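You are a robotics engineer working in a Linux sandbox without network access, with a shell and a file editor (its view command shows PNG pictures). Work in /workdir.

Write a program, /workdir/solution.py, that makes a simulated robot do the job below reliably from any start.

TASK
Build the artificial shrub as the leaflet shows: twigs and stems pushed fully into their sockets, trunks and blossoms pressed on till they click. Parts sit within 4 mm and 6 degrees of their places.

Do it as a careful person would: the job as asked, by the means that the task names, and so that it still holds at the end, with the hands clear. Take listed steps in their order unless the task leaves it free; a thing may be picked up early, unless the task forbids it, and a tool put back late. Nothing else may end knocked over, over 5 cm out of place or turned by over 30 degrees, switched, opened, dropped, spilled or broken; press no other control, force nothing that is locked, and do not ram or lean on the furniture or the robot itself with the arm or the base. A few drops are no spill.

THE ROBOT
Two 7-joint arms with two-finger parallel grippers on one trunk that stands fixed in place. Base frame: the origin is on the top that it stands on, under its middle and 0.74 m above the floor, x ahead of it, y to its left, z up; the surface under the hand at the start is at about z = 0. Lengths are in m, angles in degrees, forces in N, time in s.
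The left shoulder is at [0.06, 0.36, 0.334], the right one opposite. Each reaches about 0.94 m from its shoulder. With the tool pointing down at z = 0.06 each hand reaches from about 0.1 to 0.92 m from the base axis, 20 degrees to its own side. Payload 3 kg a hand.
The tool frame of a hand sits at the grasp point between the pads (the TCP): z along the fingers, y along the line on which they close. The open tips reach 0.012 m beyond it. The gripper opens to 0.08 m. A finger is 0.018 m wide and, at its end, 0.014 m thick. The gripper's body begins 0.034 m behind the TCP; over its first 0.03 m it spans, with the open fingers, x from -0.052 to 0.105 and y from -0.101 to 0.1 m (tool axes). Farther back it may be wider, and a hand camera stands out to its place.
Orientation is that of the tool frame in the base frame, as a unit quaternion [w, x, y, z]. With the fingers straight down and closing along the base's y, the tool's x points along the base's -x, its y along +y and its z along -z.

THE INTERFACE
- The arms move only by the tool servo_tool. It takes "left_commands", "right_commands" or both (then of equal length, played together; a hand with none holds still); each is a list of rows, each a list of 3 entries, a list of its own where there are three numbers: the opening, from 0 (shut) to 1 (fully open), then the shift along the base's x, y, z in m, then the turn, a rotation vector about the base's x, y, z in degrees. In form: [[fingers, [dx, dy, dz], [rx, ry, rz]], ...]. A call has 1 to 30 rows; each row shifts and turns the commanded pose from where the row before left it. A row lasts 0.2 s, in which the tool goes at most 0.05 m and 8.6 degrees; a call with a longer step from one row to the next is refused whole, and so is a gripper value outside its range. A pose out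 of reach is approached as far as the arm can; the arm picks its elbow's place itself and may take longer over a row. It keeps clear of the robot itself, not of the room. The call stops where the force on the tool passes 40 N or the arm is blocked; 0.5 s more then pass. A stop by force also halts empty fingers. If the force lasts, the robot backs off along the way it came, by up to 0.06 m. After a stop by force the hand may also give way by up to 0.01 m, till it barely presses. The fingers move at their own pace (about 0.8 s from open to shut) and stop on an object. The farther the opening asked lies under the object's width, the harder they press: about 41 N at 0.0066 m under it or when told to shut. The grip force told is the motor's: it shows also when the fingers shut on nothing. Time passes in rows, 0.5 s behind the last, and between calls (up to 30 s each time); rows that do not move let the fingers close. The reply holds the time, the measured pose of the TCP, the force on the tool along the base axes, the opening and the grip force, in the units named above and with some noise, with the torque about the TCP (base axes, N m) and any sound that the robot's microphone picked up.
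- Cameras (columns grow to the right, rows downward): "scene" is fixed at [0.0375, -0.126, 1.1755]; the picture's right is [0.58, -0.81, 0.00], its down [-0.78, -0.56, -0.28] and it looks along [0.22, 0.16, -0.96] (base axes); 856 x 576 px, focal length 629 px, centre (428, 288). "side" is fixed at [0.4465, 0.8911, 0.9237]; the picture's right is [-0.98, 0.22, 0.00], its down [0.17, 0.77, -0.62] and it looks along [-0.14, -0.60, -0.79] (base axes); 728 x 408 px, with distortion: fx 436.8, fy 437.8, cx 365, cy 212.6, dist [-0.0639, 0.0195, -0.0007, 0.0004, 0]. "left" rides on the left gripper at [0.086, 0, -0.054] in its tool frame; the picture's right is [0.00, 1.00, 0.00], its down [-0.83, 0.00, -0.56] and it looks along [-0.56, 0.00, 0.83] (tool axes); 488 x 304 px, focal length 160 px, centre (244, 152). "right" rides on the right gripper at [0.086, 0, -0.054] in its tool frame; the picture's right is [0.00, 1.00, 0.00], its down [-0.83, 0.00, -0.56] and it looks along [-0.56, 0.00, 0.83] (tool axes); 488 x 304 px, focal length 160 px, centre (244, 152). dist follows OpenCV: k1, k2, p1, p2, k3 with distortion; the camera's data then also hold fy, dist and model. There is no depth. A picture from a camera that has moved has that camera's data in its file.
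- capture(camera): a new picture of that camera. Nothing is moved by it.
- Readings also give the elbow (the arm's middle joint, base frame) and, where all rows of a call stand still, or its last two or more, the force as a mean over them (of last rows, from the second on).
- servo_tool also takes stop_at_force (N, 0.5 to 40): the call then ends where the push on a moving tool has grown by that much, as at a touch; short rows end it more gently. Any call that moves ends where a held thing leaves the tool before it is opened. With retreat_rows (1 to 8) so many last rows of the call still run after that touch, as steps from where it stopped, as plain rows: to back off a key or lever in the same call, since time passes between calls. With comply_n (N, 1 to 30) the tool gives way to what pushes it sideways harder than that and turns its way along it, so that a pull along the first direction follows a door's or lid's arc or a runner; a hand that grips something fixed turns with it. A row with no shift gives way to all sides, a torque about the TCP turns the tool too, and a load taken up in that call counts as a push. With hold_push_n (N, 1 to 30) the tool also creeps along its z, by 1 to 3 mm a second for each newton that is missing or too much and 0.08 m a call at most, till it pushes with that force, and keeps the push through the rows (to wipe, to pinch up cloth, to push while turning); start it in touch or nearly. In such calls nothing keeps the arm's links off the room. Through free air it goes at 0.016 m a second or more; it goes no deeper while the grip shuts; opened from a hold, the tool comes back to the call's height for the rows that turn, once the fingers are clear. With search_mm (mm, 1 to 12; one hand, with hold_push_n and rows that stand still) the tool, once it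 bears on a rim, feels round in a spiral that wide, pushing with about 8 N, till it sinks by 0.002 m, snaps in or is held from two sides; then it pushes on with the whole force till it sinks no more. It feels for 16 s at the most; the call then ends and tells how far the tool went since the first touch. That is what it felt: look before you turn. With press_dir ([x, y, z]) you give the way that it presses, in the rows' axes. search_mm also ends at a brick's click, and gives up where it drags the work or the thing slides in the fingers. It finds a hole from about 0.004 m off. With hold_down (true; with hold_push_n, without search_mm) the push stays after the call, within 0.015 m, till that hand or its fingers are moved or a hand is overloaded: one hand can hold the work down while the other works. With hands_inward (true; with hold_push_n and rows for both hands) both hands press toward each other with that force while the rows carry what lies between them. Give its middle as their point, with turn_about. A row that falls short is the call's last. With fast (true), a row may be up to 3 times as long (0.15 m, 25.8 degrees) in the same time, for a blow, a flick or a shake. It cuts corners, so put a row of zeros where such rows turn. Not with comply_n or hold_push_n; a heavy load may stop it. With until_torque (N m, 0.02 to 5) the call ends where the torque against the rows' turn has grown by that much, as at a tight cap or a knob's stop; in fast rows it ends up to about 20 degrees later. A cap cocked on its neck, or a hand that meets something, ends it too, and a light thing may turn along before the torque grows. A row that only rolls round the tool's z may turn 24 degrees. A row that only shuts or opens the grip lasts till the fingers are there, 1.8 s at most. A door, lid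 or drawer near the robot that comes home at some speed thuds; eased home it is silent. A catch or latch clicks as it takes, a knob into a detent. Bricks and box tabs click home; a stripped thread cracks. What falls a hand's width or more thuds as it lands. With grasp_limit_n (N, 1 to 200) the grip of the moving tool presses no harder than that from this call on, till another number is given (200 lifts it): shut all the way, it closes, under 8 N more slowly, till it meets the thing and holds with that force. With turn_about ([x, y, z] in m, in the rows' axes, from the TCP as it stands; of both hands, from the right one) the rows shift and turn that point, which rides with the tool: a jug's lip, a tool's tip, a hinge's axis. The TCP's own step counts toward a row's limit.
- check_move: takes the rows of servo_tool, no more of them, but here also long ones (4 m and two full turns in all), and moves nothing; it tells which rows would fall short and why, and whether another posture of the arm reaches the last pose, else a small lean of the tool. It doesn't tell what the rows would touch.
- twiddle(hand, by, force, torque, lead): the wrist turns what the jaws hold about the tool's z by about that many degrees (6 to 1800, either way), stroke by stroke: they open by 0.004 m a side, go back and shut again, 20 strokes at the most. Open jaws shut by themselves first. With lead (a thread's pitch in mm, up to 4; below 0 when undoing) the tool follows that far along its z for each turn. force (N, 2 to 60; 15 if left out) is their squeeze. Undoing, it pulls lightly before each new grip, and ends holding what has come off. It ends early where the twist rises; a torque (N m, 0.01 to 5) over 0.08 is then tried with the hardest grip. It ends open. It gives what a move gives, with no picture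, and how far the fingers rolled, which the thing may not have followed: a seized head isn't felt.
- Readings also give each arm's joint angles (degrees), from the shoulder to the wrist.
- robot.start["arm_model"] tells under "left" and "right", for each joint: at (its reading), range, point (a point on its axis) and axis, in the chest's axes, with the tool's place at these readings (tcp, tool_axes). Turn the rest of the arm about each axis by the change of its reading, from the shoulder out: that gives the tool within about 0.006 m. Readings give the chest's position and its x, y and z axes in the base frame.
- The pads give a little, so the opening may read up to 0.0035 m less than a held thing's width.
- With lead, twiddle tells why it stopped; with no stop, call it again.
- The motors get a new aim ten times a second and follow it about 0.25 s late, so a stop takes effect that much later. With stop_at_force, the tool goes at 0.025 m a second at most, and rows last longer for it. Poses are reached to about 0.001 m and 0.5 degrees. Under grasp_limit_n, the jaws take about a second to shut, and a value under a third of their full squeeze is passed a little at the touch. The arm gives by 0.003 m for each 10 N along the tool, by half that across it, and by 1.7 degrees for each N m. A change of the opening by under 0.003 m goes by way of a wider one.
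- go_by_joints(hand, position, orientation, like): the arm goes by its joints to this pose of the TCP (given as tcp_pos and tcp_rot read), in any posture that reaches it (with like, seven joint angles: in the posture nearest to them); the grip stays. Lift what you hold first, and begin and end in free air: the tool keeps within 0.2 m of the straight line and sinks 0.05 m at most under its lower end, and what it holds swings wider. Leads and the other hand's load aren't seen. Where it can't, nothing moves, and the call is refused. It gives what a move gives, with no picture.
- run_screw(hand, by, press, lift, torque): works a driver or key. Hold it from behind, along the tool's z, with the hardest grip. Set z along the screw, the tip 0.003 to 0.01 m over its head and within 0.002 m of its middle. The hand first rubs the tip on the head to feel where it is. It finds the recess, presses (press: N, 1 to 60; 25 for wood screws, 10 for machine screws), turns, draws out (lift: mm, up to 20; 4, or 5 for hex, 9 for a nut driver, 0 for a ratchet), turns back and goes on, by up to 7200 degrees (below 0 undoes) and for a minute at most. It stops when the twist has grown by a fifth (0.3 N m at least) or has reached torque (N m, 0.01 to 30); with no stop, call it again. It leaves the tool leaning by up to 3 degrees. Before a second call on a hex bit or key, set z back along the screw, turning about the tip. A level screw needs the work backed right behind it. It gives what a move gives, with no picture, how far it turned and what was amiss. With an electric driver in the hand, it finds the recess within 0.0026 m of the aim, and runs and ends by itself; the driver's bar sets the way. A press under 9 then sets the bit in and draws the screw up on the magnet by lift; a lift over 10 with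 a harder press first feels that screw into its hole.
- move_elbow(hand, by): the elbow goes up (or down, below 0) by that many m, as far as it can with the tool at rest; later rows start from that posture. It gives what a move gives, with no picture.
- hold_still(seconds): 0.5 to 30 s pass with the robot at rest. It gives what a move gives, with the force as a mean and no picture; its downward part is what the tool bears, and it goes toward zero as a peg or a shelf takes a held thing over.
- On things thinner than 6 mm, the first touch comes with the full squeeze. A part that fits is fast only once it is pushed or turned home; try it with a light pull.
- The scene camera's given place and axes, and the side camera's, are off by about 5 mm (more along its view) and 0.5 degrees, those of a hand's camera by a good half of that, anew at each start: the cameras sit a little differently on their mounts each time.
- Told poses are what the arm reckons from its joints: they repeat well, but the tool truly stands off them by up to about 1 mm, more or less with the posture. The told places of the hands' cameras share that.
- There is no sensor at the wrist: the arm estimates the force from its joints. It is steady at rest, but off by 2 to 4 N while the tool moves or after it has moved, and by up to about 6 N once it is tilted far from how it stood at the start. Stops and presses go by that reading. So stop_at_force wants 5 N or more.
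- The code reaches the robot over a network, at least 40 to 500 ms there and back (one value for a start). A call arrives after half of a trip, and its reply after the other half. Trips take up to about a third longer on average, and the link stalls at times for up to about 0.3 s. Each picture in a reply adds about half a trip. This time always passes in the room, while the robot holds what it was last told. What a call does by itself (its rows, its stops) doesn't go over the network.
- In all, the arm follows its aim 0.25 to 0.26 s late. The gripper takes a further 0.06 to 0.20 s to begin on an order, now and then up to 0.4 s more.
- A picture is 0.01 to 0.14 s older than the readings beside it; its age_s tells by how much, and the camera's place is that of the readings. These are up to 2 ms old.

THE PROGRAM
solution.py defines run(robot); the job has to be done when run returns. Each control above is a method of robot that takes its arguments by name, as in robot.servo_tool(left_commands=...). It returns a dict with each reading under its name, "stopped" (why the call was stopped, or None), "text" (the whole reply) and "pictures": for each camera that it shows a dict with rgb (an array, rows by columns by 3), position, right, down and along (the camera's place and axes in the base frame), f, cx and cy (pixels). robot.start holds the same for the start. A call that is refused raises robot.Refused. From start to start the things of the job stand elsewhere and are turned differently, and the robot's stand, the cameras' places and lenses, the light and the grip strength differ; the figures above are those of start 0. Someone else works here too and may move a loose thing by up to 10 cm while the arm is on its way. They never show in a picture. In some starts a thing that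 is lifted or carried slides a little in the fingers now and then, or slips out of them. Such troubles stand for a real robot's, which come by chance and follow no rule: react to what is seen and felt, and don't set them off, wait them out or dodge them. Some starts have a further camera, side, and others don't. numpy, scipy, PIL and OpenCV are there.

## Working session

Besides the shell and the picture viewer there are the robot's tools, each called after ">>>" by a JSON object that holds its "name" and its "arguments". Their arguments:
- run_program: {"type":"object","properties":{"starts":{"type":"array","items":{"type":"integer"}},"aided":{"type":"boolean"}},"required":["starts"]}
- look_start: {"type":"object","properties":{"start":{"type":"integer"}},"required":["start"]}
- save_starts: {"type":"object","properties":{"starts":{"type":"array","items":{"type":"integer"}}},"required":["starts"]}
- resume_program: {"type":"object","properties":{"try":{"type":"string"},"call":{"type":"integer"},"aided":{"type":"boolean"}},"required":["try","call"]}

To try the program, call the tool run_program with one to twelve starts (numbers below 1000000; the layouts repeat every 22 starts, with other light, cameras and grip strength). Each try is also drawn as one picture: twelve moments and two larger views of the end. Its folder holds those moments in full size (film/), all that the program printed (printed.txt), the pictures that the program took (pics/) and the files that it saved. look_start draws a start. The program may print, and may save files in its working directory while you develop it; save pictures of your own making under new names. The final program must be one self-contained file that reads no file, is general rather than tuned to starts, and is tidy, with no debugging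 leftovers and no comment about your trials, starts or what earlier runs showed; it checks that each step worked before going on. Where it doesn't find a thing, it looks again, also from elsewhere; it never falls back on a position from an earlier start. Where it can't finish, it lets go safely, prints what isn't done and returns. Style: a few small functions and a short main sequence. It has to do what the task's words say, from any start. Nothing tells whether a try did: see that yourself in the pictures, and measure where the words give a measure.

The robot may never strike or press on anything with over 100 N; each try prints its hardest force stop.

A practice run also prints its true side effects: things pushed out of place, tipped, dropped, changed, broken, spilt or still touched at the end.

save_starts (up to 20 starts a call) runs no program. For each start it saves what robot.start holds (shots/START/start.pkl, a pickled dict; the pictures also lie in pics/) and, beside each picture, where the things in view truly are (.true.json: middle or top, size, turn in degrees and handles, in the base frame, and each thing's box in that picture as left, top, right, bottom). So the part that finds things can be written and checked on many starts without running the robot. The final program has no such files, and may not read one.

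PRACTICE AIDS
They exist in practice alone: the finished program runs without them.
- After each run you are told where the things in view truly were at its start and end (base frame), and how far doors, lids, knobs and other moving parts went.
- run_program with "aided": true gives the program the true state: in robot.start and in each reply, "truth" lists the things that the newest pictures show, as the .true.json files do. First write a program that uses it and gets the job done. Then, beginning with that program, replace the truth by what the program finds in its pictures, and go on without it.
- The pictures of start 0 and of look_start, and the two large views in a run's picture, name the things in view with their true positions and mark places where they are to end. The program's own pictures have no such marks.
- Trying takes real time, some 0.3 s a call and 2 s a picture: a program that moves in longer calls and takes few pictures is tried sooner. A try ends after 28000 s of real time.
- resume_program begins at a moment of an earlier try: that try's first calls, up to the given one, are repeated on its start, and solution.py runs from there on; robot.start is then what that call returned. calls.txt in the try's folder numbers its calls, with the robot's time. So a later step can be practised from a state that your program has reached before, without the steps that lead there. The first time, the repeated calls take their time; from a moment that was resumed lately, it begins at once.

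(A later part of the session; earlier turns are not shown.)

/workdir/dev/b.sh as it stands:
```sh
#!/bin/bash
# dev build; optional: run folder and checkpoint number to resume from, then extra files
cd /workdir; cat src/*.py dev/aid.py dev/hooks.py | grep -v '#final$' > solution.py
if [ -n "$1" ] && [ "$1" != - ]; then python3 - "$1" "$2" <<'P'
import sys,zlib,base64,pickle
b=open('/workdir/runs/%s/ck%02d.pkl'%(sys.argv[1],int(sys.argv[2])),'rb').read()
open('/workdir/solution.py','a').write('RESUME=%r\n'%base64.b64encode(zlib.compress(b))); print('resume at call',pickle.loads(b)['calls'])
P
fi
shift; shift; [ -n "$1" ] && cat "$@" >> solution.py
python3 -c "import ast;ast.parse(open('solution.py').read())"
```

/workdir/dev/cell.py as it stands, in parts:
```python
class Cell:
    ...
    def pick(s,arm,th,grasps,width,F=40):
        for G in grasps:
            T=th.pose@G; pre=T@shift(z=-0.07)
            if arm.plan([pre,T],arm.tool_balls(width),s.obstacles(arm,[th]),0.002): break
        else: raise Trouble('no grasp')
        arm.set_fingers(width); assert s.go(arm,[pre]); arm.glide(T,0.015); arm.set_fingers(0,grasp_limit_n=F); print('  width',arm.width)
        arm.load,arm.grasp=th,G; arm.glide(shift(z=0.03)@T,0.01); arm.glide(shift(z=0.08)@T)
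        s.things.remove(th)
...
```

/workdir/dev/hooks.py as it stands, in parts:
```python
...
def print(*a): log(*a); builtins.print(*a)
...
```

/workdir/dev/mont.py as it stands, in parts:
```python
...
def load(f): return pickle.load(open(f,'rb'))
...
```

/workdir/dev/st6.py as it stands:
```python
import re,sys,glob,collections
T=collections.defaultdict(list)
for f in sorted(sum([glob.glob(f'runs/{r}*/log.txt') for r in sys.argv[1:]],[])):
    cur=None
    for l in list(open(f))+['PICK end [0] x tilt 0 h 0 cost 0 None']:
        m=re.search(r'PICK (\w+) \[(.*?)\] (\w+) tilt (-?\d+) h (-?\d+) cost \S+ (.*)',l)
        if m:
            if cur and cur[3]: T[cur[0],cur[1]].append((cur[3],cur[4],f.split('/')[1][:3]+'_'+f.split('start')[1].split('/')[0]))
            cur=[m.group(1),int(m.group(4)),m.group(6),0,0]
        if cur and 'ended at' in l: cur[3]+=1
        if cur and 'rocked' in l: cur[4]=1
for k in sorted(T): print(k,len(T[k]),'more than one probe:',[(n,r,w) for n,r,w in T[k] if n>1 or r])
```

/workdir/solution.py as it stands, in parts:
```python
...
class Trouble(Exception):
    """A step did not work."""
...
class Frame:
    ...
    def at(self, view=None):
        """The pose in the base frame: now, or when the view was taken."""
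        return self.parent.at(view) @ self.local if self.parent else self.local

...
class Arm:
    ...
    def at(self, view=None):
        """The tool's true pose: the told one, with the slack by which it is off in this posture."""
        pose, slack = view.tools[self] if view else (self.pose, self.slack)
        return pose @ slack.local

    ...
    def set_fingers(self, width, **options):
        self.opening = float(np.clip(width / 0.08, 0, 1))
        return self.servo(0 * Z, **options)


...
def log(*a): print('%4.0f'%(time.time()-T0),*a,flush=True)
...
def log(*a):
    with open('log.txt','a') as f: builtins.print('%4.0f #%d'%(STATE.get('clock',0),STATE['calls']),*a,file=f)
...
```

>>> {"name": "run_program", "arguments": {"starts": [116,117,108,110,113,118,122,124,125,109,111,112]}}

```text
start 116: the program ran to its end; ended at 923 s after 691 calls; force stops 0; side effects: none; picture: runs/077_start116/film.png
truly, at the start (base frame, m): green moss ring middle [0.119, -0.598, 0.008], turned -28.0 degrees; leafy twig middle [0.38, 0.307, 0.076], turned -42.0 degrees; leafy twig middle [0.462, 0.18, 0.086], turned -29.0 degrees; leafy twig middle [0.488, 0.092, 0.086], turned -29.0 degrees; leafy twig middle [0.513, 0.003, 0.086], turned -29.0 degrees; flower stem middle [0.43, -0.345, 0.045], turned 88.0 degrees; flower stem middle [0.378, -0.515, 0.017], turned 137.0 degrees; flower stem middle [0.242, -0.551, 0.045], turned 20.0 degrees; long lower trunk middle [0.232, 0.259, 0.053], turned -177.0 degrees; short upper trunk middle [0.167, 0.057, 0.04], turned -93.0 degrees; pink camellia blossom middle [0.166, -0.178, 0.015], turned -169.0 degrees; pink camellia blossom middle [0.438, -0.232, 0.015], turned -150.0 degrees; pink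 camellia blossom middle [0.218, -0.299, 0.015], turned -178.0 degrees; stem block middle [0.35, -0.373, 0.013], turned -93.0 degrees; twig block middle [0.475, 0.136, 0.013], turned -74.0 degrees; leaflet middle [0.604, -0.439, 0.133], turned -87.0 degrees
truly, at the end (base frame, m): green moss ring middle [0.319, -0.15, 0.074], turned 103.0 degrees; leafy twig middle [0.397, -0.149, 0.179], turned -90.0 degrees; leafy twig middle [0.32, -0.064, 0.136], turned -5.0 degrees; leafy twig middle [0.243, -0.151, 0.179], turned 112.0 degrees; leafy twig middle [0.321, -0.236, 0.136], turned -147.0 degrees; flower stem middle [0.321, -0.199, 0.214], turned 74.0 degrees; flower stem middle [0.32, -0.15, 0.253], turned 120.0 degrees; flower stem middle [0.319, -0.101, 0.214], turned -72.0 degrees; long lower trunk middle [0.32, -0.15, 0.111], turned -90.0 degrees; short upper trunk middle [0.32, -0.15, 0.188], turned -89.0 degrees; pink camellia blossom middle [0.318, -0.062, 0.246], turned -15.0 degrees; pink camellia blossom middle [0.32, -0.15, 0.303], turned -112.0 degrees; pink camellia blossom middle [0.321, -0.238, 0.246], turned 25.0 degrees
Setback: the blossom is not where it was.
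The shrub is built.

start 117: the program ran to its end; ended at 1075 s after 732 calls; force stops 0; side effects: none; picture: runs/077_start117/film.png
truly, at the start (base frame, m): green moss ring middle [0.443, -0.117, 0.008], turned 105.0 degrees; leafy twig middle [0.536, 0.578, 0.076], turned -173.0 degrees; leafy twig middle [0.357, 0.456, 0.086], turned -52.0 degrees; leafy twig middle [0.459, 0.092, 0.076], turned 161.0 degrees; leafy twig middle [0.119, 0.139, 0.076], turned -28.0 degrees; flower stem middle [0.255, -0.119, 0.045], turned 156.0 degrees; flower stem middle [0.447, -0.02, 0.045], turned 104.0 degrees; flower stem middle [0.39, -0.303, 0.045], turned 100.0 degrees; long lower trunk middle [0.115, 0.491, 0.033], turned -40.0 degrees; short upper trunk middle [0.444, 0.203, 0.04], turned -66.0 degrees; pink camellia blossom middle [0.16, -0.254, 0.015], turned 45.0 degrees; pink camellia blossom middle [0.458, -0.214, 0.015], turned -90.0 degrees; pink camellia blossom middle [0.16, 0.036, 0.015], turned 98.0 degrees; leaflet middle [0.619, -0.202, 0.133], turned -92.0 degrees; twig block middle [0.351, 0.411, 0.013], turned -97.0 degrees; weighted white planter middle [0.32, 0.15, 0.04], turned -90.0 degrees
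truly, at the end (base frame, m): green moss ring middle [0.32, 0.15, 0.074], turned 108.0 degrees; leafy twig middle [0.32, 0.236, 0.137], turned 179.0 degrees; leafy twig middle [0.397, 0.151, 0.179], turned 13.0 degrees; leafy twig middle [0.243, 0.15, 0.179], turned 69.0 degrees; leafy twig middle [0.321, 0.064, 0.136], turned -163.0 degrees; flower stem middle [0.32, 0.199, 0.214], turned -37.0 degrees; flower stem middle [0.32, 0.15, 0.253], turned 135.0 degrees; flower stem middle [0.32, 0.101, 0.214], turned 91.0 degrees; long lower trunk middle [0.32, 0.15, 0.111], turned -90.0 degrees; short upper trunk middle [0.32, 0.15, 0.188], turned -90.0 degrees; pink camellia blossom middle [0.32, 0.15, 0.303], turned 81.0 degrees; pink camellia blossom middle [0.32, 0.238, 0.246], turned -107.0 degrees; pink camellia blossom middle [0.32, 0.062, 0.246], turned 135.0 degrees
Setback: the blossom has slid in the fingers.
The shrub is built.

start 108: the program ran to its end; ended at 1074 s after 657 calls; force stops 0; side effects: none; picture: runs/077_start108/film.png
truly, at the start (base frame, m): green moss ring middle [0.142, -0.578, 0.008], turned -39.0 degrees; leafy twig middle [0.345, 0.287, 0.076], turned 62.0 degrees; leafy twig middle [0.597, 0.161, 0.076], turned -141.0 degrees; leafy twig middle [0.407, 0.034, 0.076], turned -9.0 degrees; leafy twig middle [0.14, -0.094, 0.076], turned -100.0 degrees; flower stem middle [0.336, -0.367, 0.045], turned -175.0 degrees; flower stem middle [0.108, -0.215, 0.045], turned 164.0 degrees; flower stem middle [0.392, -0.458, 0.032], turned 149.0 degrees; long lower trunk middle [0.111, 0.187, 0.022], turned -112.0 degrees; short upper trunk middle [0.308, 0.11, 0.04], turned 66.0 degrees; pink camellia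 blossom middle [0.206, -0.253, 0.015], turned -11.0 degrees; pink camellia blossom middle [0.281, -0.453, 0.015], turned -123.0 degrees; pink camellia blossom middle [0.356, -0.602, 0.015], turned 5.0 degrees; leaflet middle [0.578, -0.363, 0.133], turned -90.0 degrees; stem block middle [0.4, -0.385, 0.013], turned -73.0 degrees; leaflet middle [0.896, 0.2, 0.133], turned 90.0 degrees
truly, at the end (base frame, m): green moss ring middle [0.32, -0.15, 0.074], turned 87.0 degrees; leafy twig middle [0.32, -0.064, 0.136], turned 65.0 degrees; leafy twig middle [0.243, -0.149, 0.179], turned 111.0 degrees; leafy twig middle [0.32, -0.236, 0.136], turned -147.0 degrees; leafy twig middle [0.397, -0.15, 0.179], turned -108.0 degrees; flower stem middle [0.32, -0.15, 0.253], turned -106.0 degrees; flower stem middle [0.32, -0.101, 0.214], turned -173.0 degrees; flower stem middle [0.32, -0.199, 0.214], turned -7.0 degrees; long lower trunk middle [0.32, -0.15, 0.111], turned 90.0 degrees; short upper trunk middle [0.32, -0.15, 0.188], turned 90.0 degrees; pink camellia blossom middle [0.321, -0.062, 0.246], turned 70.0 degrees; pink camellia blossom middle [0.32, -0.15, 0.303], turned -41.0 degrees; pink camellia blossom middle [0.32, -0.238, 0.246], turned 44.0 degrees
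The shrub is built.

start 110: the program ran to its end; ended at 931 s after 642 calls; force stops 0; side effects: none; picture: runs/077_start110/film.png
truly, at the start (base frame, m): green moss ring middle [0.166, -0.014, 0.008], turned -78.0 degrees; leafy twig middle [0.276, 0.627, 0.076], turned 117.0 degrees; leafy twig middle [0.509, 0.479, 0.076], turned -49.0 degrees; leafy twig middle [0.174, 0.222, 0.076], turned -148.0 degrees; leafy twig middle [0.522, 0.302, 0.076], turned -122.0 degrees; flower stem middle [0.459, 0.13, 0.045], turned -5.0 degrees; flower stem middle [0.43, -0.064, 0.045], turned -137.0 degrees; flower stem middle [0.182, -0.15, 0.045], turned -169.0 degrees; long lower trunk middle [0.18, 0.461, 0.053], turned -130.0 degrees; short upper trunk middle [0.155, 0.08, 0.04], turned 21.0 degrees; pink camellia blossom middle [0.275, -0.002, 0.015], turned -133.0 degrees; pink camellia blossom middle [0.299, -0.199, 0.015], turned 135.0 degrees; pink camellia blossom middle [0.046, -0.23, 0.015], turned 132.0 degrees; leaflet middle [0.615, -0.193, 0.133], turned -88.0 degrees; stem block middle [0.382, -0.095, 0.013], turned -93.0 degrees; twig block middle [0.37, 0.42, 0.013], turned -90.0 degrees
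truly, at the end (base frame, m): green moss ring middle [0.32, 0.15, 0.074], turned -114.0 degrees; leafy twig middle [0.397, 0.15, 0.179], turned -88.0 degrees; leafy twig middle [0.32, 0.236, 0.136], turned -65.0 degrees; leafy twig middle [0.243, 0.15, 0.179], turned -84.0 degrees; leafy twig middle [0.32, 0.064, 0.136], turned 175.0 degrees; flower stem middle [0.321, 0.199, 0.214], turned 32.0 degrees; flower stem middle [0.319, 0.101, 0.214], turned -180.0 degrees; flower stem middle [0.32, 0.15, 0.253], turned -120.0 degrees; long lower trunk middle [0.32, 0.15, 0.111], turned 90.0 degrees; short upper trunk middle [0.32, 0.15, 0.188], turned 89.0 degrees; pink camellia blossom middle [0.32, 0.15, 0.303], turned -133.0 degrees; pink camellia blossom middle [0.322, 0.238, 0.246], turned -48.0 degrees; pink camellia blossom middle [0.318, 0.062, 0.246], turned -170.0 degrees
The shrub is built.

start 113: the program ran to its end; ended at 927 s after 762 calls; force stops 0; side effects: none; picture: runs/077_start113/film.png
truly, at the start (base frame, m): green moss ring middle [0.275, -0.426, 0.008], turned 79.0 degrees; leafy twig middle [0.377, 0.462, 0.076], turned -50.0 degrees; leafy twig middle [0.352, 0.246, 0.086], turned -51.0 degrees; leafy twig middle [0.462, 0.122, 0.076], turned -90.0 degrees; leafy twig middle [0.144, 0.024, 0.076], turned 60.0 degrees; flower stem middle [0.267, -0.255, 0.045], turned 129.0 degrees; flower stem middle [0.073, -0.206, 0.045], turned -151.0 degrees; flower stem middle [0.368, -0.452, 0.045], turned 173.0 degrees; long lower trunk middle [0.073, 0.218, 0.053], turned -115.0 degrees; short upper trunk middle [0.44, -0.012, 0.04], turned 26.0 degrees; pink camellia blossom middle [0.464, -0.127, 0.015],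 turned -38.0 degrees; pink camellia blossom middle [0.175, -0.142, 0.015], turned 171.0 degrees; pink camellia blossom middle [0.197, -0.532, 0.015], turned 74.0 degrees; leaflet middle [0.599, -0.411, 0.133], turned -98.0 degrees; stem block middle [0.386, -0.32, 0.013], turned -104.0 degrees; weighted white planter middle [0.32, -0.05, 0.04], turned -90.0 degrees
truly, at the end (base frame, m): green moss ring middle [0.32, -0.05, 0.074], turned 151.0 degrees; leafy twig middle [0.242, -0.05, 0.179], turned -131.0 degrees; leafy twig middle [0.32, 0.036, 0.137], turned 2.0 degrees; leafy twig middle [0.32, -0.136, 0.136], turned -115.0 degrees; leafy twig middle [0.397, -0.051, 0.179], turned 49.0 degrees; flower stem middle [0.321, -0.001, 0.214], turned 93.0 degrees; flower stem middle [0.319, -0.099, 0.214], turned -146.0 degrees; flower stem middle [0.32, -0.05, 0.253], turned -105.0 degrees; long lower trunk middle [0.32, -0.05, 0.111], turned -90.0 degrees; short upper trunk middle [0.32, -0.05, 0.188], turned 89.0 degrees; pink camellia blossom middle [0.321, 0.038, 0.246], turned -121.0 degrees; pink camellia blossom middle [0.319, -0.138, 0.246], turned 15.0 degrees; pink camellia blossom middle [0.32, -0.05, 0.303], turned -165.0 degrees
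Setback: the blossom has slid in the fingers.
The shrub is built.

start 118: the program ran to its end; ended at 885 s after 659 calls; force stops 0; side effects: none; picture: runs/077_start118/film.png
truly, at the start (base frame, m): green moss ring middle [0.215, -0.073, 0.008], turned 131.0 degrees; leafy twig middle [0.219, 0.634, 0.076], turned -56.0 degrees; leafy twig middle [0.555, 0.515, 0.076], turned -59.0 degrees; leafy twig middle [0.458, 0.092, 0.076], turned 172.0 degrees; leafy twig middle [0.386, 0.338, 0.076], turned 11.0 degrees; flower stem middle [0.298, 0.021, 0.045], turned 81.0 degrees; flower stem middle [0.361, -0.334, 0.045], turned -148.0 degrees; flower stem middle [0.416, -0.044, 0.045], turned -4.0 degrees; long lower trunk middle [0.129, 0.491, 0.053], turned 152.0 degrees; short upper trunk middle [0.152, 0.074, 0.04], turned -121.0 degrees; pink camellia blossom middle [0.173, 0.179, 0.015], turned -56.0 degrees; pink camellia blossom middle [0.136, -0.251, 0.015], turned -134.0 degrees; pink camellia blossom middle [0.179, -0.173, 0.015], turned -85.0 degrees; leaflet middle [0.604, -0.195, 0.133], turned -89.0 degrees; weighted white planter middle [0.32, 0.15, 0.04], turned -90.0 degrees; stem block middle [0.328, -0.082, 0.013], turned -96.0 degrees
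truly, at the end (base frame, m): green moss ring middle [0.32, 0.15, 0.074], turned -151.0 degrees; leafy twig middle [0.32, 0.064, 0.137], turned 0.0 degrees; leafy twig middle [0.32, 0.236, 0.136], turned -115.0 degrees; leafy twig middle [0.243, 0.15, 0.179], turned 69.0 degrees; leafy twig middle [0.397, 0.149, 0.179], turned 69.0 degrees; flower stem middle [0.32, 0.199, 0.214], turned 136.0 degrees; flower stem middle [0.32, 0.15, 0.253], turned -134.0 degrees; flower stem middle [0.32, 0.101, 0.214], turned -29.0 degrees; long lower trunk middle [0.32, 0.15, 0.111], turned 90.0 degrees; short upper trunk middle [0.32, 0.15, 0.188], turned -90.0 degrees; pink camellia blossom middle [0.319, 0.062, 0.246], turned -173.0 degrees; pink camellia blossom middle [0.32, 0.15, 0.303], turned -128.0 degrees; pink camellia blossom middle [0.321, 0.238, 0.246], turned -83.0 degrees
The shrub is built.

start 122: the program ran to its end; ended at 987 s after 668 calls; force stops 0; side effects: none; picture: runs/077_start122/film.png
truly, at the start (base frame, m): green moss ring middle [0.325, -0.46, 0.008], turned 90.0 degrees; leafy twig middle [0.221, 0.408, 0.076], turned -25.0 degrees; leafy twig middle [0.435, 0.28, 0.076], turned 47.0 degrees; leafy twig middle [0.407, 0.113, 0.076], turned 97.0 degrees; leafy twig middle [0.49, -0.005, 0.076], turned -162.0 degrees; flower stem middle [0.123, -0.093, 0.045], turned -99.0 degrees; flower stem middle [0.227, -0.364, 0.045], turned -179.0 degrees; flower stem middle [0.398, -0.282, 0.045], turned 153.0 degrees; long lower trunk middle [0.094, 0.212, 0.053], turned -60.0 degrees; short upper trunk middle [0.186, 0.149, 0.04], turned 89.0 degrees; pink camellia blossom middle [0.249, -0.199, 0.015], turned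 132.0 degrees; pink camellia blossom middle [0.068, -0.174, 0.015], turned 8.0 degrees; pink camellia blossom middle [0.167, -0.18, 0.015], turned 82.0 degrees; leaflet middle [0.592, -0.379, 0.133], turned -93.0 degrees; weighted white planter middle [0.32, -0.05, 0.04], turned -90.0 degrees; stem block middle [0.353, -0.279, 0.013], turned -85.0 degrees
truly, at the end (base frame, m): green moss ring middle [0.32, -0.05, 0.074], turned 169.0 degrees; leafy twig middle [0.397, -0.052, 0.179], turned 18.0 degrees; leafy twig middle [0.243, -0.048, 0.179], turned 48.0 degrees; leafy twig middle [0.321, 0.036, 0.136], turned 163.0 degrees; leafy twig middle [0.32, -0.136, 0.136], turned 65.0 degrees; flower stem middle [0.321, -0.001, 0.214], turned 29.0 degrees; flower stem middle [0.32, -0.05, 0.253], turned 179.0 degrees; flower stem middle [0.319, -0.099, 0.214], turned 156.0 degrees; long lower trunk middle [0.32, -0.05, 0.111], turned -91.0 degrees; short upper trunk middle [0.32, -0.05, 0.188], turned 89.0 degrees; pink camellia blossom middle [0.318, -0.138, 0.246], turned 176.0 degrees; pink camellia blossom middle [0.32, -0.05, 0.303], turned 55.0 degrees; pink camellia blossom middle [0.322, 0.038, 0.246], turned 162.0 degrees
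The shrub is built.

start 124: the program ran to its end; ended at 912 s after 648 calls; force stops 0; side effects: none; picture: runs/077_start124/film.png
truly, at the start (base frame, m): green moss ring middle [0.54, -0.059, 0.008], turned -152.0 degrees; leafy twig middle [0.533, 0.356, 0.076], turned 71.0 degrees; leafy twig middle [0.168, 0.474, 0.076], turned -64.0 degrees; leafy twig middle [0.388, 0.273, 0.076], turned -16.0 degrees; leafy twig middle [0.497, 0.073, 0.076], turned 35.0 degrees; flower stem middle [0.431, -0.069, 0.045], turned -89.0 degrees; flower stem middle [0.201, -0.286, 0.045], turned -170.0 degrees; flower stem middle [0.362, -0.278, 0.045], turned 119.0 degrees; long lower trunk middle [0.2, 0.308, 0.053], turned 94.0 degrees; short upper trunk middle [0.147, 0.201, 0.04], turned 109.0 degrees; pink camellia blossom middle [0.3, -0.437, 0.015], turned 51.0 degrees; pink camellia blossom middle [0.181, 0.098, 0.015], turned 9.0 degrees; pink camellia blossom middle [0.151, -0.065, 0.015], turned -105.0 degrees; leaflet middle [0.599, -0.329, 0.133], turned -90.0 degrees; twig block middle [0.348, 0.307, 0.013], turned -91.0 degrees; weighted white planter middle [0.32, 0.05, 0.04], turned -90.0 degrees
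truly, at the end (base frame, m): green moss ring middle [0.32, 0.051, 0.074], turned -137.0 degrees; leafy twig middle [0.321, 0.136, 0.136], turned 147.0 degrees; leafy twig middle [0.397, 0.05, 0.179], turned -69.0 degrees; leafy twig middle [0.243, 0.05, 0.179], turned 130.0 degrees; leafy twig middle [0.32, -0.036, 0.136], turned -175.0 degrees; flower stem middle [0.32, 0.099, 0.214], turned -102.0 degrees; flower stem middle [0.32, 0.05, 0.253], turned -150.0 degrees; flower stem middle [0.32, 0.001, 0.214], turned 137.0 degrees; long lower trunk middle [0.32, 0.05, 0.111], turned 90.0 degrees; short upper trunk middle [0.32, 0.05, 0.188], turned 90.0 degrees; pink camellia blossom middle [0.321, -0.038, 0.246], turned 108.0 degrees; pink camellia blossom middle [0.32, 0.05, 0.303], turned -31.0 degrees; pink camellia blossom middle [0.32, 0.138, 0.246], turned -30.0 degrees
The shrub is built.

start 125: the program ran to its end; ended at 925 s after 735 calls; force stops 0; side effects: none; picture: runs/077_start125/film.png
truly, at the start (base frame, m): green moss ring middle [0.276, -0.51, 0.008], turned -68.0 degrees; leafy twig middle [0.385, 0.253, 0.086], turned -45.0 degrees; leafy twig middle [0.385, 0.161, 0.086], turned -45.0 degrees; leafy twig middle [0.385, 0.069, 0.086], turned -45.0 degrees; leafy twig middle [0.447, -0.186, 0.076], turned -1.0 degrees; flower stem middle [0.36, -0.302, 0.055], turned -45.0 degrees; flower stem middle [0.444, -0.426, 0.045], turned 58.0 degrees; flower stem middle [0.251, -0.376, 0.045], turned 107.0 degrees; long lower trunk middle [0.164, -0.044, 0.053], turned 98.0 degrees; short upper trunk middle [0.273, 0.275, 0.04], turned -113.0 degrees; pink camellia blossom middle [0.18, -0.476, 0.015], turned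 128.0 degrees; pink camellia blossom middle [0.206, -0.162, 0.015], turned -154.0 degrees; pink camellia blossom middle [0.184, -0.271, 0.015], turned -16.0 degrees; stem block middle [0.36, -0.39, 0.013], turned -90.0 degrees; leaflet middle [0.61, -0.504, 0.133], turned -89.0 degrees; weighted white planter middle [0.32, -0.15, 0.04], turned -90.0 degrees
truly, at the end (base frame, m): green moss ring middle [0.32, -0.15, 0.074], turned 3.0 degrees; leafy twig middle [0.397, -0.15, 0.179], turned -89.0 degrees; leafy twig middle [0.32, -0.064, 0.136], turned -16.0 degrees; leafy twig middle [0.321, -0.236, 0.136], turned -147.0 degrees; leafy twig middle [0.243, -0.151, 0.179], turned -83.0 degrees; flower stem middle [0.32, -0.101, 0.214], turned 2.0 degrees; flower stem middle [0.32, -0.199, 0.214], turned 73.0 degrees; flower stem middle [0.32, -0.15, 0.253], turned -179.0 degrees; long lower trunk middle [0.32, -0.15, 0.111], turned 90.0 degrees; short upper trunk middle [0.32, -0.15, 0.188], turned -90.0 degrees; pink camellia blossom middle [0.32, -0.15, 0.303], turned -137.0 degrees; pink camellia blossom middle [0.321, -0.238, 0.246], turned 130.0 degrees; pink camellia blossom middle [0.32, -0.062, 0.246], turned 14.0 degrees
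Setback: the blossom has slid in the fingers.
The shrub is built.

start 109: the program ran to its end; ended at 1043 s after 672 calls; force stops 0; side effects: none; picture: runs/077_start109/film.png
truly, at the start (base frame, m): green moss ring middle [0.341, -0.351, 0.008], turned -89.0 degrees; leafy twig middle [0.536, 0.495, 0.076], turned -38.0 degrees; leafy twig middle [0.279, 0.441, 0.076], turned 42.0 degrees; leafy twig middle [0.482, 0.275, 0.086], turned -27.0 degrees; leafy twig middle [0.511, 0.188, 0.086], turned -27.0 degrees; flower stem middle [0.5, 0.036, 0.045], turned 145.0 degrees; flower stem middle [0.298, -0.167, 0.045], turned 69.0 degrees; flower stem middle [0.331, -0.45, 0.045], turned -73.0 degrees; long lower trunk middle [0.216, 0.243, 0.053], turned -96.0 degrees; short upper trunk middle [0.141, 0.097, 0.04], turned -150.0 degrees; pink camellia blossom middle [0.188, 0.0, 0.015], turned 154.0 degrees; pink camellia blossom middle [0.278, -0.068, 0.015], turned -43.0 degrees; pink camellia blossom middle [0.057, -0.206, 0.015], turned 143.0 degrees; leaflet middle [0.553, -0.306, 0.133], turned -91.0 degrees; twig block middle [0.468, 0.319, 0.013], turned -72.0 degrees; stem block middle [0.36, -0.19, 0.013], turned -90.0 degrees
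truly, at the end (base frame, m): green moss ring middle [0.321, 0.05, 0.074], turned -121.0 degrees; leafy twig middle [0.32, 0.136, 0.136], turned -65.0 degrees; leafy twig middle [0.397, 0.05, 0.179], turned -131.0 degrees; leafy twig middle [0.243, 0.049, 0.179], turned 97.0 degrees; leafy twig middle [0.32, -0.036, 0.136], turned -147.0 degrees; flower stem middle [0.321, 0.099, 0.214], turned 43.0 degrees; flower stem middle [0.319, 0.001, 0.214], turned 73.0 degrees; flower stem middle [0.32, 0.05, 0.253], turned 30.0 degrees; long lower trunk middle [0.32, 0.05, 0.111], turned -90.0 degrees; short upper trunk middle [0.32, 0.05, 0.188], turned -91.0 degrees; pink camellia blossom middle [0.319, -0.038, 0.246], turned -10.0 degrees; pink camellia blossom middle [0.322, 0.138, 0.246], turned -15.0 degrees; pink camellia blossom middle [0.32, 0.05, 0.303], turned -155.0 degrees
Setback: the blossom is not where it was.
The shrub is built.

start 111: the program ran to its end; ended at 1045 s after 672 calls; force stops 0; side effects: none; picture: runs/077_start111/film.png
truly, at the start (base frame, m): green moss ring middle [0.411, -0.361, 0.008], turned -75.0 degrees; leafy twig middle [0.51, 0.523, 0.076], turned 26.0 degrees; leafy twig middle [0.214, 0.491, 0.076], turned -180.0 degrees; leafy twig middle [0.41, 0.397, 0.076], turned -13.0 degrees; leafy twig middle [0.369, 0.233, 0.086], turned -44.0 degrees; flower stem middle [0.251, -0.184, 0.045], turned 26.0 degrees; flower stem middle [0.247, -0.024, 0.045], turned -174.0 degrees; flower stem middle [0.403, -0.184, 0.045], turned -176.0 degrees; long lower trunk middle [0.155, 0.214, 0.053], turned -130.0 degrees; short upper trunk middle [0.149, 0.075, 0.04], turned 23.0 degrees; pink camellia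 blossom middle [0.155, -0.216, 0.015], turned -131.0 degrees; pink camellia blossom middle [0.456, 0.061, 0.015], turned 101.0 degrees; pink camellia blossom middle [0.31, -0.294, 0.015], turned 2.0 degrees; leaflet middle [0.613, -0.264, 0.133], turned -89.0 degrees; stem block middle [0.36, -0.112, 0.013], turned -82.0 degrees; weighted white planter middle [0.32, 0.1, 0.04], turned -90.0 degrees
truly, at the end (base frame, m): green moss ring middle [0.319, 0.1, 0.074], turned 0.0 degrees; leafy twig middle [0.322, 0.014, 0.136], turned -114.0 degrees; leafy twig middle [0.397, 0.1, 0.179], turned -83.0 degrees; leafy twig middle [0.243, 0.099, 0.179], turned 112.0 degrees; leafy twig middle [0.319, 0.186, 0.136], turned -65.0 degrees; flower stem middle [0.32, 0.1, 0.253], turned -30.0 degrees; flower stem middle [0.32, 0.051, 0.214], turned -172.0 degrees; flower stem middle [0.319, 0.149, 0.214], turned -136.0 degrees; long lower trunk middle [0.32, 0.1, 0.111], turned -89.0 degrees; short upper trunk middle [0.32, 0.1, 0.188], turned -90.0 degrees; pink camellia blossom middle [0.32, 0.012, 0.246], turned -119.0 degrees; pink camellia blossom middle [0.319, 0.188, 0.246], turned 25.0 degrees; pink camellia blossom middle [0.32, 0.1, 0.303], turned 31.0 degrees
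Setback: the stem is not where it was.
The shrub is built.

start 112: the program ran to its end; ended at 1089 s after 632 calls; force stops 0; side effects: none; picture: runs/077_start112/film.png
truly, at the start (base frame, m): green moss ring middle [0.399, -0.625, 0.008], turned 55.0 degrees; leafy twig middle [0.49, 0.353, 0.076], turned 171.0 degrees; leafy twig middle [0.505, 0.184, 0.076], turned -153.0 degrees; leafy twig middle [0.36, 0.063, 0.086], turned -45.0 degrees; leafy twig middle [0.469, -0.101, 0.076], turned 96.0 degrees; flower stem middle [0.442, -0.505, 0.045], turned -177.0 degrees; flower stem middle [0.146, -0.214, 0.045], turned 34.0 degrees; flower stem middle [0.203, -0.399, 0.045], turned -44.0 degrees; long lower trunk middle [0.12, 0.163, 0.053], turned -130.0 degrees; short upper trunk middle [0.152, -0.119, 0.04], turned -33.0 degrees; pink camellia blossom middle [0.157, -0.027, 0.015], turned -27.0 degrees; pink camellia blossom middle [0.449, -0.408, 0.015], turned 6.0 degrees; pink camellia blossom middle [0.222, -0.579, 0.015], turned 19.0 degrees; leaflet middle [0.599, -0.435, 0.133], turned -89.0 degrees; stem block middle [0.36, -0.39, 0.013], turned -90.0 degrees; weighted white planter middle [0.32, -0.15, 0.04], turned -90.0 degrees
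truly, at the end (base frame, m): green moss ring middle [0.32, -0.151, 0.074], turned -175.0 degrees; leafy twig middle [0.397, -0.15, 0.179], turned 110.0 degrees; leafy twig middle [0.32, -0.064, 0.136], turned -164.0 degrees; leafy twig middle [0.32, -0.236, 0.136], turned -148.0 degrees; leafy twig middle [0.243, -0.15, 0.179], turned -111.0 degrees; flower stem middle [0.32, -0.15, 0.253], turned -105.0 degrees; flower stem middle [0.319, -0.199, 0.214], turned -138.0 degrees; flower stem middle [0.32, -0.101, 0.214], turned -45.0 degrees; long lower trunk middle [0.32, -0.15, 0.111], turned -90.0 degrees; short upper trunk middle [0.32, -0.15, 0.188], turned 89.0 degrees; pink camellia blossom middle [0.32, -0.062, 0.246], turned -132.0 degrees; pink camellia blossom middle [0.318, -0.238, 0.246], turned -6.0 degrees; pink camellia blossom middle [0.32, -0.15, 0.303], turned 135.0 degrees
The shrub is built.
```

```bash
cd /workdir; for s in 117 113 125; do echo "== $s"; grep -v settle runs/077_start$s/log.txt | grep -B6 -m1 "has slid" | cut -c1-150; done; sed -i "s/'rocked'/'regripped'/" dev/st6.py; python3 dev/st6.py 077 | grep -v ": \[\]"; for s in 116 109 111; do echo "=== $s"; grep -n "PICK\|Setback\|ASIDE" runs/077_start$s/log.txt | grep -B1 -A2 "not where" | cut -c1-170; done; grep -h "reply" runs/077*/log.txt | grep -v "heard: snap" | cut -c1-170 | head
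```

```text
== 117
 769 #544 PICK blossom [0.159 0.036 0.   ] right tilt 0 h 19 cost 0.2 [-0.  -0.8  0.6]
 798 #556   width 0.0445 F [-0.6 -0.5  1.5]
 801 #559   in hand [ 0.5  0.1 -0.5  1.5  1.2 -1.9] 0.55 -> 0.56
 808 #561 refused [-94.3   6.1 108.5 120.   10.9  37.3  52.4] [-156.  -44.  108.   64.   97.   39.   45.]
 810 #562 refused [-128.1  -22.4  108.5   90.    59.9   39.4   46.3] [-156.  -44.  108.   64.   97.   39.   45.]
 819 #567   in hand [ 2.2  1.1  2.4 13.   3.7 -0. ] 0.19 -> 0.53
 819 #567 Setback: the blossom has slid in the fingers.
== 113
 664 #542   ended at 1.5 True False
 667 #545   seated 0.64 [-0.  -0.1  0.1  0.2  0.3 -0.5]
 667 #545 CHECKPOINT 12 call 545
 667 #545 PICK blossom [0.57  0.221 0.   ] left tilt 0 h 19 cost 0.2 [ 0.  -0.8  0.6]
 686 #555   width 0.044 F [ 1.2 -0.3 -0.3]
 688 #558   in hand [ 0.9  0.3  1.6  8.1  2.9 -0.5] 0.15 -> 0.49
 688 #558 Setback: the blossom has slid in the fingers.
== 125
 623 #525   seated 0.39 [ 0.1 -0.   0.7 -0.  -0.3 -0.1]
 623 #525 CHECKPOINT 11 call 525
 623 #525 PICK blossom [ 0.541 -0.06  -0.   ] right tilt -15 h 19 cost 0.4 [ 0.  -0.8  0.6]
 640 #534   width 0.0439 F [-1.   0.2  1.2]
 642 #537   in hand [ 2.1  0.3 -1.5 -1.1  2.4  1.3] 0.46 -> 0.49
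 647 #540   in hand [ 0.4 -0.   1.  -7.   4.6  3.7] 0.36 -> 0.51
 647 #540 Setback: the blossom has slid in the fingers.
('blossom', -15) 14 more than one probe: [(1, 1, '077_116'), (1, 1, '077_116')]
('twig', -15) 16 more than one probe: [(2, 0, '077_125')]
('twig', 0) 21 more than one probe: [(3, 0, '077_117')]
=== 116
338: 640 #486 PICK blossom [0.362 0.091 0.   ] right tilt -15 h 19 cost 0.4 [ 0.  -0.8  0.6]
340: 655 #492 Setback: the blossom is not where it was.
372: 713 #539 PICK blossom [0.369 0.17  0.002] right tilt -15 h 19 cost 0.3 [ 0.  -0.8  0.6]
399: 774 #574 PICK blossom [ 0.57 -0.12  0.  ] right tilt -15 h 19 cost 0.2 [-0.   0.8  0.6]
=== 109
353: 746 #500 PICK blossom [ 0.057 -0.205  0.   ] left tilt 15 h 19 cost 0.9 [ 0.  -0.8  0.6]
355: 761 #506 Setback: the blossom is not where it was.
388: 830 #552 PICK blossom [ 0.13  -0.224 -0.   ] left tilt 15 h 19 cost 0.2 [ 0. -0.  1.]
410: 899 #585 PICK blossom [ 0.188 -0.001  0.   ] right tilt 15 h 19 cost 0.9 [-0.  -0.8  0.6]
=== 111
241: 537 #352 PICK stem [ 0.251 -0.185  0.   ] left tilt -15 h 81 cost 0.3 [-0.   0.7  0.7]
243: 558 #360 Setback: the stem is not where it was.
272: 619 #401 PICK stem [ 0.403 -0.184  0.   ] left tilt -15 h 81 cost 0.4 [-0.   0.7  0.7]
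300: 682 #438 PICK stem [ 0.246 -0.024  0.   ] left tilt -15 h 81 cost 0.3 [ 0.  -0.7  0.7]
 385 #205       reply servo_tool stopped in row 12 (left hand): the force on the tool changed by as much as was asked; the commanded pose now lies on the row's line, as f
 264 #155       reply servo_tool stopped in row 12 (left hand): the force on the tool changed by as much as was asked; the commanded pose now lies on the row's line, as f
 209 #115       reply servo_tool stopped in row 12 (left hand): the force on the tool changed by as much as was asked; the commanded pose now lies on the row's line, as f
 275 #203       reply servo_tool stopped in row 12 (left hand): the force on the tool changed by as much as was asked; the commanded pose now lies on the row's line, as f
 698 #563       reply servo_tool stopped in row 12 (left hand): the force on the tool changed by as much as was asked; the commanded pose now lies on the row's line, as f
 279 #178       reply servo_tool stopped in row 12 (left hand): the force on the tool changed by as much as was asked; the commanded pose now lies on the row's line, as f
 838 #576       reply servo_tool head pan, tilt: [23.6, 59.9] | stopped in row 12 (right hand): the force on the tool changed by as much as was asked; the commanded pose 
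 256 #176       reply servo_tool stopped in row 12 (right hand): the force on the tool changed by as much as was asked; the commanded pose now lies on the row's line, as 
 276 #170       reply servo_tool stopped in row 12 (left hand): the force on the tool changed by as much as was asked; the commanded pose now lies on the row's line, as f
 215 #160       reply servo_tool stopped in row 12 (left hand): the force on the tool changed by as much as was asked; the commanded pose now lies on the row's line, as f
```

```bash
cd /workdir && grep -l "head pan" runs/*/log.txt runs/*/calls.txt runs/*/printed.txt 2>/dev/null | head -20; cat > tmp/h.py <<'E'
import pickle,glob
for f in sorted(glob.glob('shots/*/start.pkl'),key=lambda f:int(f.split('/')[1])):
    s=pickle.load(open(f,'rb')); print(f.split('/')[1],[k for k in s if 'head' in k],list(s['pictures']),[round(x,2) for x in s['pictures']['scene']['position']],s['chest position'])
E
python3 tmp/h.py
```

```text
runs/037_start56/log.txt
runs/044_start100/log.txt
runs/044_start77/log.txt
runs/057_start96/log.txt
runs/077_start117/log.txt
0 [] ['scene', 'right', 'left', 'side'] [np.float64(0.04), np.float64(-0.13), np.float64(1.18)] [0.0, -0.0001, 0.3341]
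1 [] ['scene', 'right', 'left', 'side'] [np.float64(-0.09), np.float64(-0.0), np.float64(1.18)] [0.0001, -0.0, 0.3342]
2 [] ['scene', 'right', 'left', 'side'] [np.float64(0.14), np.float64(-0.5), np.float64(1.54)] [0.0, -0.0001, 0.3339]
3 [] ['scene', 'right', 'left', 'side'] [np.float64(-0.04), np.float64(0.05), np.float64(1.23)] [0.0001, 0.0, 0.334]
4 [] ['scene', 'right', 'left', 'side'] [np.float64(-0.01), np.float64(0.01), np.float64(1.14)] [-0.0, 0.0, 0.334]
5 [] ['scene', 'right', 'left', 'side'] [np.float64(0.5), np.float64(0.19), np.float64(1.57)] [-0.0002, -0.0, 0.334]
6 [] ['scene', 'right', 'left', 'side'] [np.float64(0.14), np.float64(0.04), np.float64(1.22)] [-0.0, -0.0, 0.334]
7 [] ['scene', 'right', 'left', 'side'] [np.float64(0.04), np.float64(-0.03), np.float64(1.18)] [0.0002, -0.0001, 0.3341]
8 [] ['scene', 'right', 'left', 'side'] [np.float64(-0.0), np.float64(0.16), np.float64(1.19)] [0.0002, -0.0001, 0.3339]
9 [] ['scene', 'right', 'left', 'side'] [np.float64(0.38), np.float64(-0.34), np.float64(1.54)] [0.0001, 0.0002, 0.3341]
10 [] ['scene', 'right', 'left', 'side'] [np.float64(0.01), np.float64(0.01), np.float64(1.16)] [0.0, -0.0, 0.3341]
11 [] ['scene', 'right', 'left', 'side'] [np.float64(-0.07), np.float64(-0.05), np.float64(1.15)] [-0.0, -0.0, 0.3341]
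12 [] ['scene', 'right', 'left', 'side'] [np.float64(-0.07), np.float64(-0.03), np.float64(1.14)] [0.0003, 0.0002, 0.334]
13 [] ['scene', 'right', 'left', 'side'] [np.float64(0.61), np.float64(-0.01), np.float64(1.52)] [-0.0001, 0.0, 0.3339]
14 [] ['scene', 'right', 'left', 'side'] [np.float64(-0.06), np.float64(0.07), np.float64(1.18)] [-0.0001, 0.0001, 0.3339]
15 [] ['scene', 'right', 'left', 'side'] [np.float64(0.13), np.float64(-0.09), np.float64(1.18)] [-0.0001, -0.0, 0.3339]
16 [] ['scene', 'right', 'left', 'side'] [np.float64(-0.03), np.float64(0.19), np.float64(1.16)] [0.0001, -0.0001, 0.334]
17 ['head pan, tilt'] ['scene', 'right', 'left', 'side'] [np.float64(-0.1), np.float64(0.02), np.float64(0.89)] [0.0001, -0.0001, 0.334]
18 [] ['scene', 'right', 'left', 'side'] [np.float64(0.22), np.float64(-0.02), np.float64(1.18)] [-0.0001, 0.0, 0.334]
19 [] ['scene', 'right', 'left', 'side'] [np.float64(-0.1), np.float64(-0.12), np.float64(1.2)] [-0.0001, 0.0001, 0.3339]
20 [] ['scene', 'right', 'left', 'side'] [np.float64(0.19), np.float64(-0.09), np.float64(1.21)] [-0.0, 0.0001, 0.3341]
21 [] ['scene', 'right', 'left', 'side'] [np.float64(-0.14), np.float64(-0.1), np.float64(1.14)] [-0.0001, -0.0003, 0.334]
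```

```bash
cd /workdir && for f in $(grep -l "held thing left" runs/0[3-7]*/log.txt); do awk -v f=$f '/PICK/{k=$4} /  width /{t=$1;c=$2} /held thing left/{print f,k,"gripped",t,c,"slip",$1,$2,$4}' $f; done | cut -c6-120
```

```text
033_start38/log.txt [0.463 gripped 169 width slip 178 reply stopped
037_start26/log.txt twig gripped 390 #276 slip 395 #280 go_by_joints
037_start50/log.txt stem gripped 896 #612 slip 899 #616 servo_tool
039_start69/log.txt lower gripped 161 #104 slip 165 #108 servo_tool
044_start65/log.txt upper gripped 444 #319 slip 446 #323 servo_tool
057_start65/log.txt twig gripped 330 #227 slip 332 #229 servo_tool
057_start86/log.txt blossom gripped 602 #457 slip 605 #461 servo_tool
057_start86/log.txt stem gripped 1483 #1134 slip 1488 #1138 go_by_joints
057_start86/log.txt stem gripped 1657 #1254 slip 1686 #1275 servo_tool
073_start106/log.txt twig gripped 489 #310 slip 494 #314 go_by_joints
073_start92/log.txt lower gripped 203 #123 slip 208 #127 go_by_joints
073_start93/log.txt ring gripped 126 #70 slip 129 #72 servo_tool
073_start93/log.txt stem gripped 586 #441 slip 592 #446 go_by_joints
073_start98/log.txt blossom gripped 585 #451 slip 588 #453 servo_tool
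```

```bash
cd /workdir && cat > dev/x_drop.py <<'E'
# practice only: let parts fall shortly after the lift, to try the recovery
G=np.random.default_rng(); DROP={'picks':0,'at':set(G.choice(15,3,replace=False).tolist()),'wait':None}
_pick_up=pick_up; _hop=Arm.hop
def fall(arm):
    DROP['wait']=None; log('DROP',arm.load.kind,arm.load.at()[:3,3].round(3))
    arm.set_fingers(.08); arm.opening=0.; raise Trouble('dropped on purpose')
def pick_up(cell,pick):
    DROP['wait']=None; _pick_up(cell,pick)
    if DROP['picks'] in DROP['at']: DROP['wait']=int(G.integers(0,3))
    DROP['picks']+=1
    if DROP['wait']==0: fall(pick.arm)
def hop(s,pose,like):
    ok=_hop(s,pose,like)
    if ok and s.load and DROP['wait']:
        DROP['wait']-=1
        if DROP['wait']==0: fall(s)
    return ok
Arm.hop=hop
E
bash dev/b.sh - - dev/x_drop.py; cp solution.py tmp/drop_build.py
```

```text
(no output)
```

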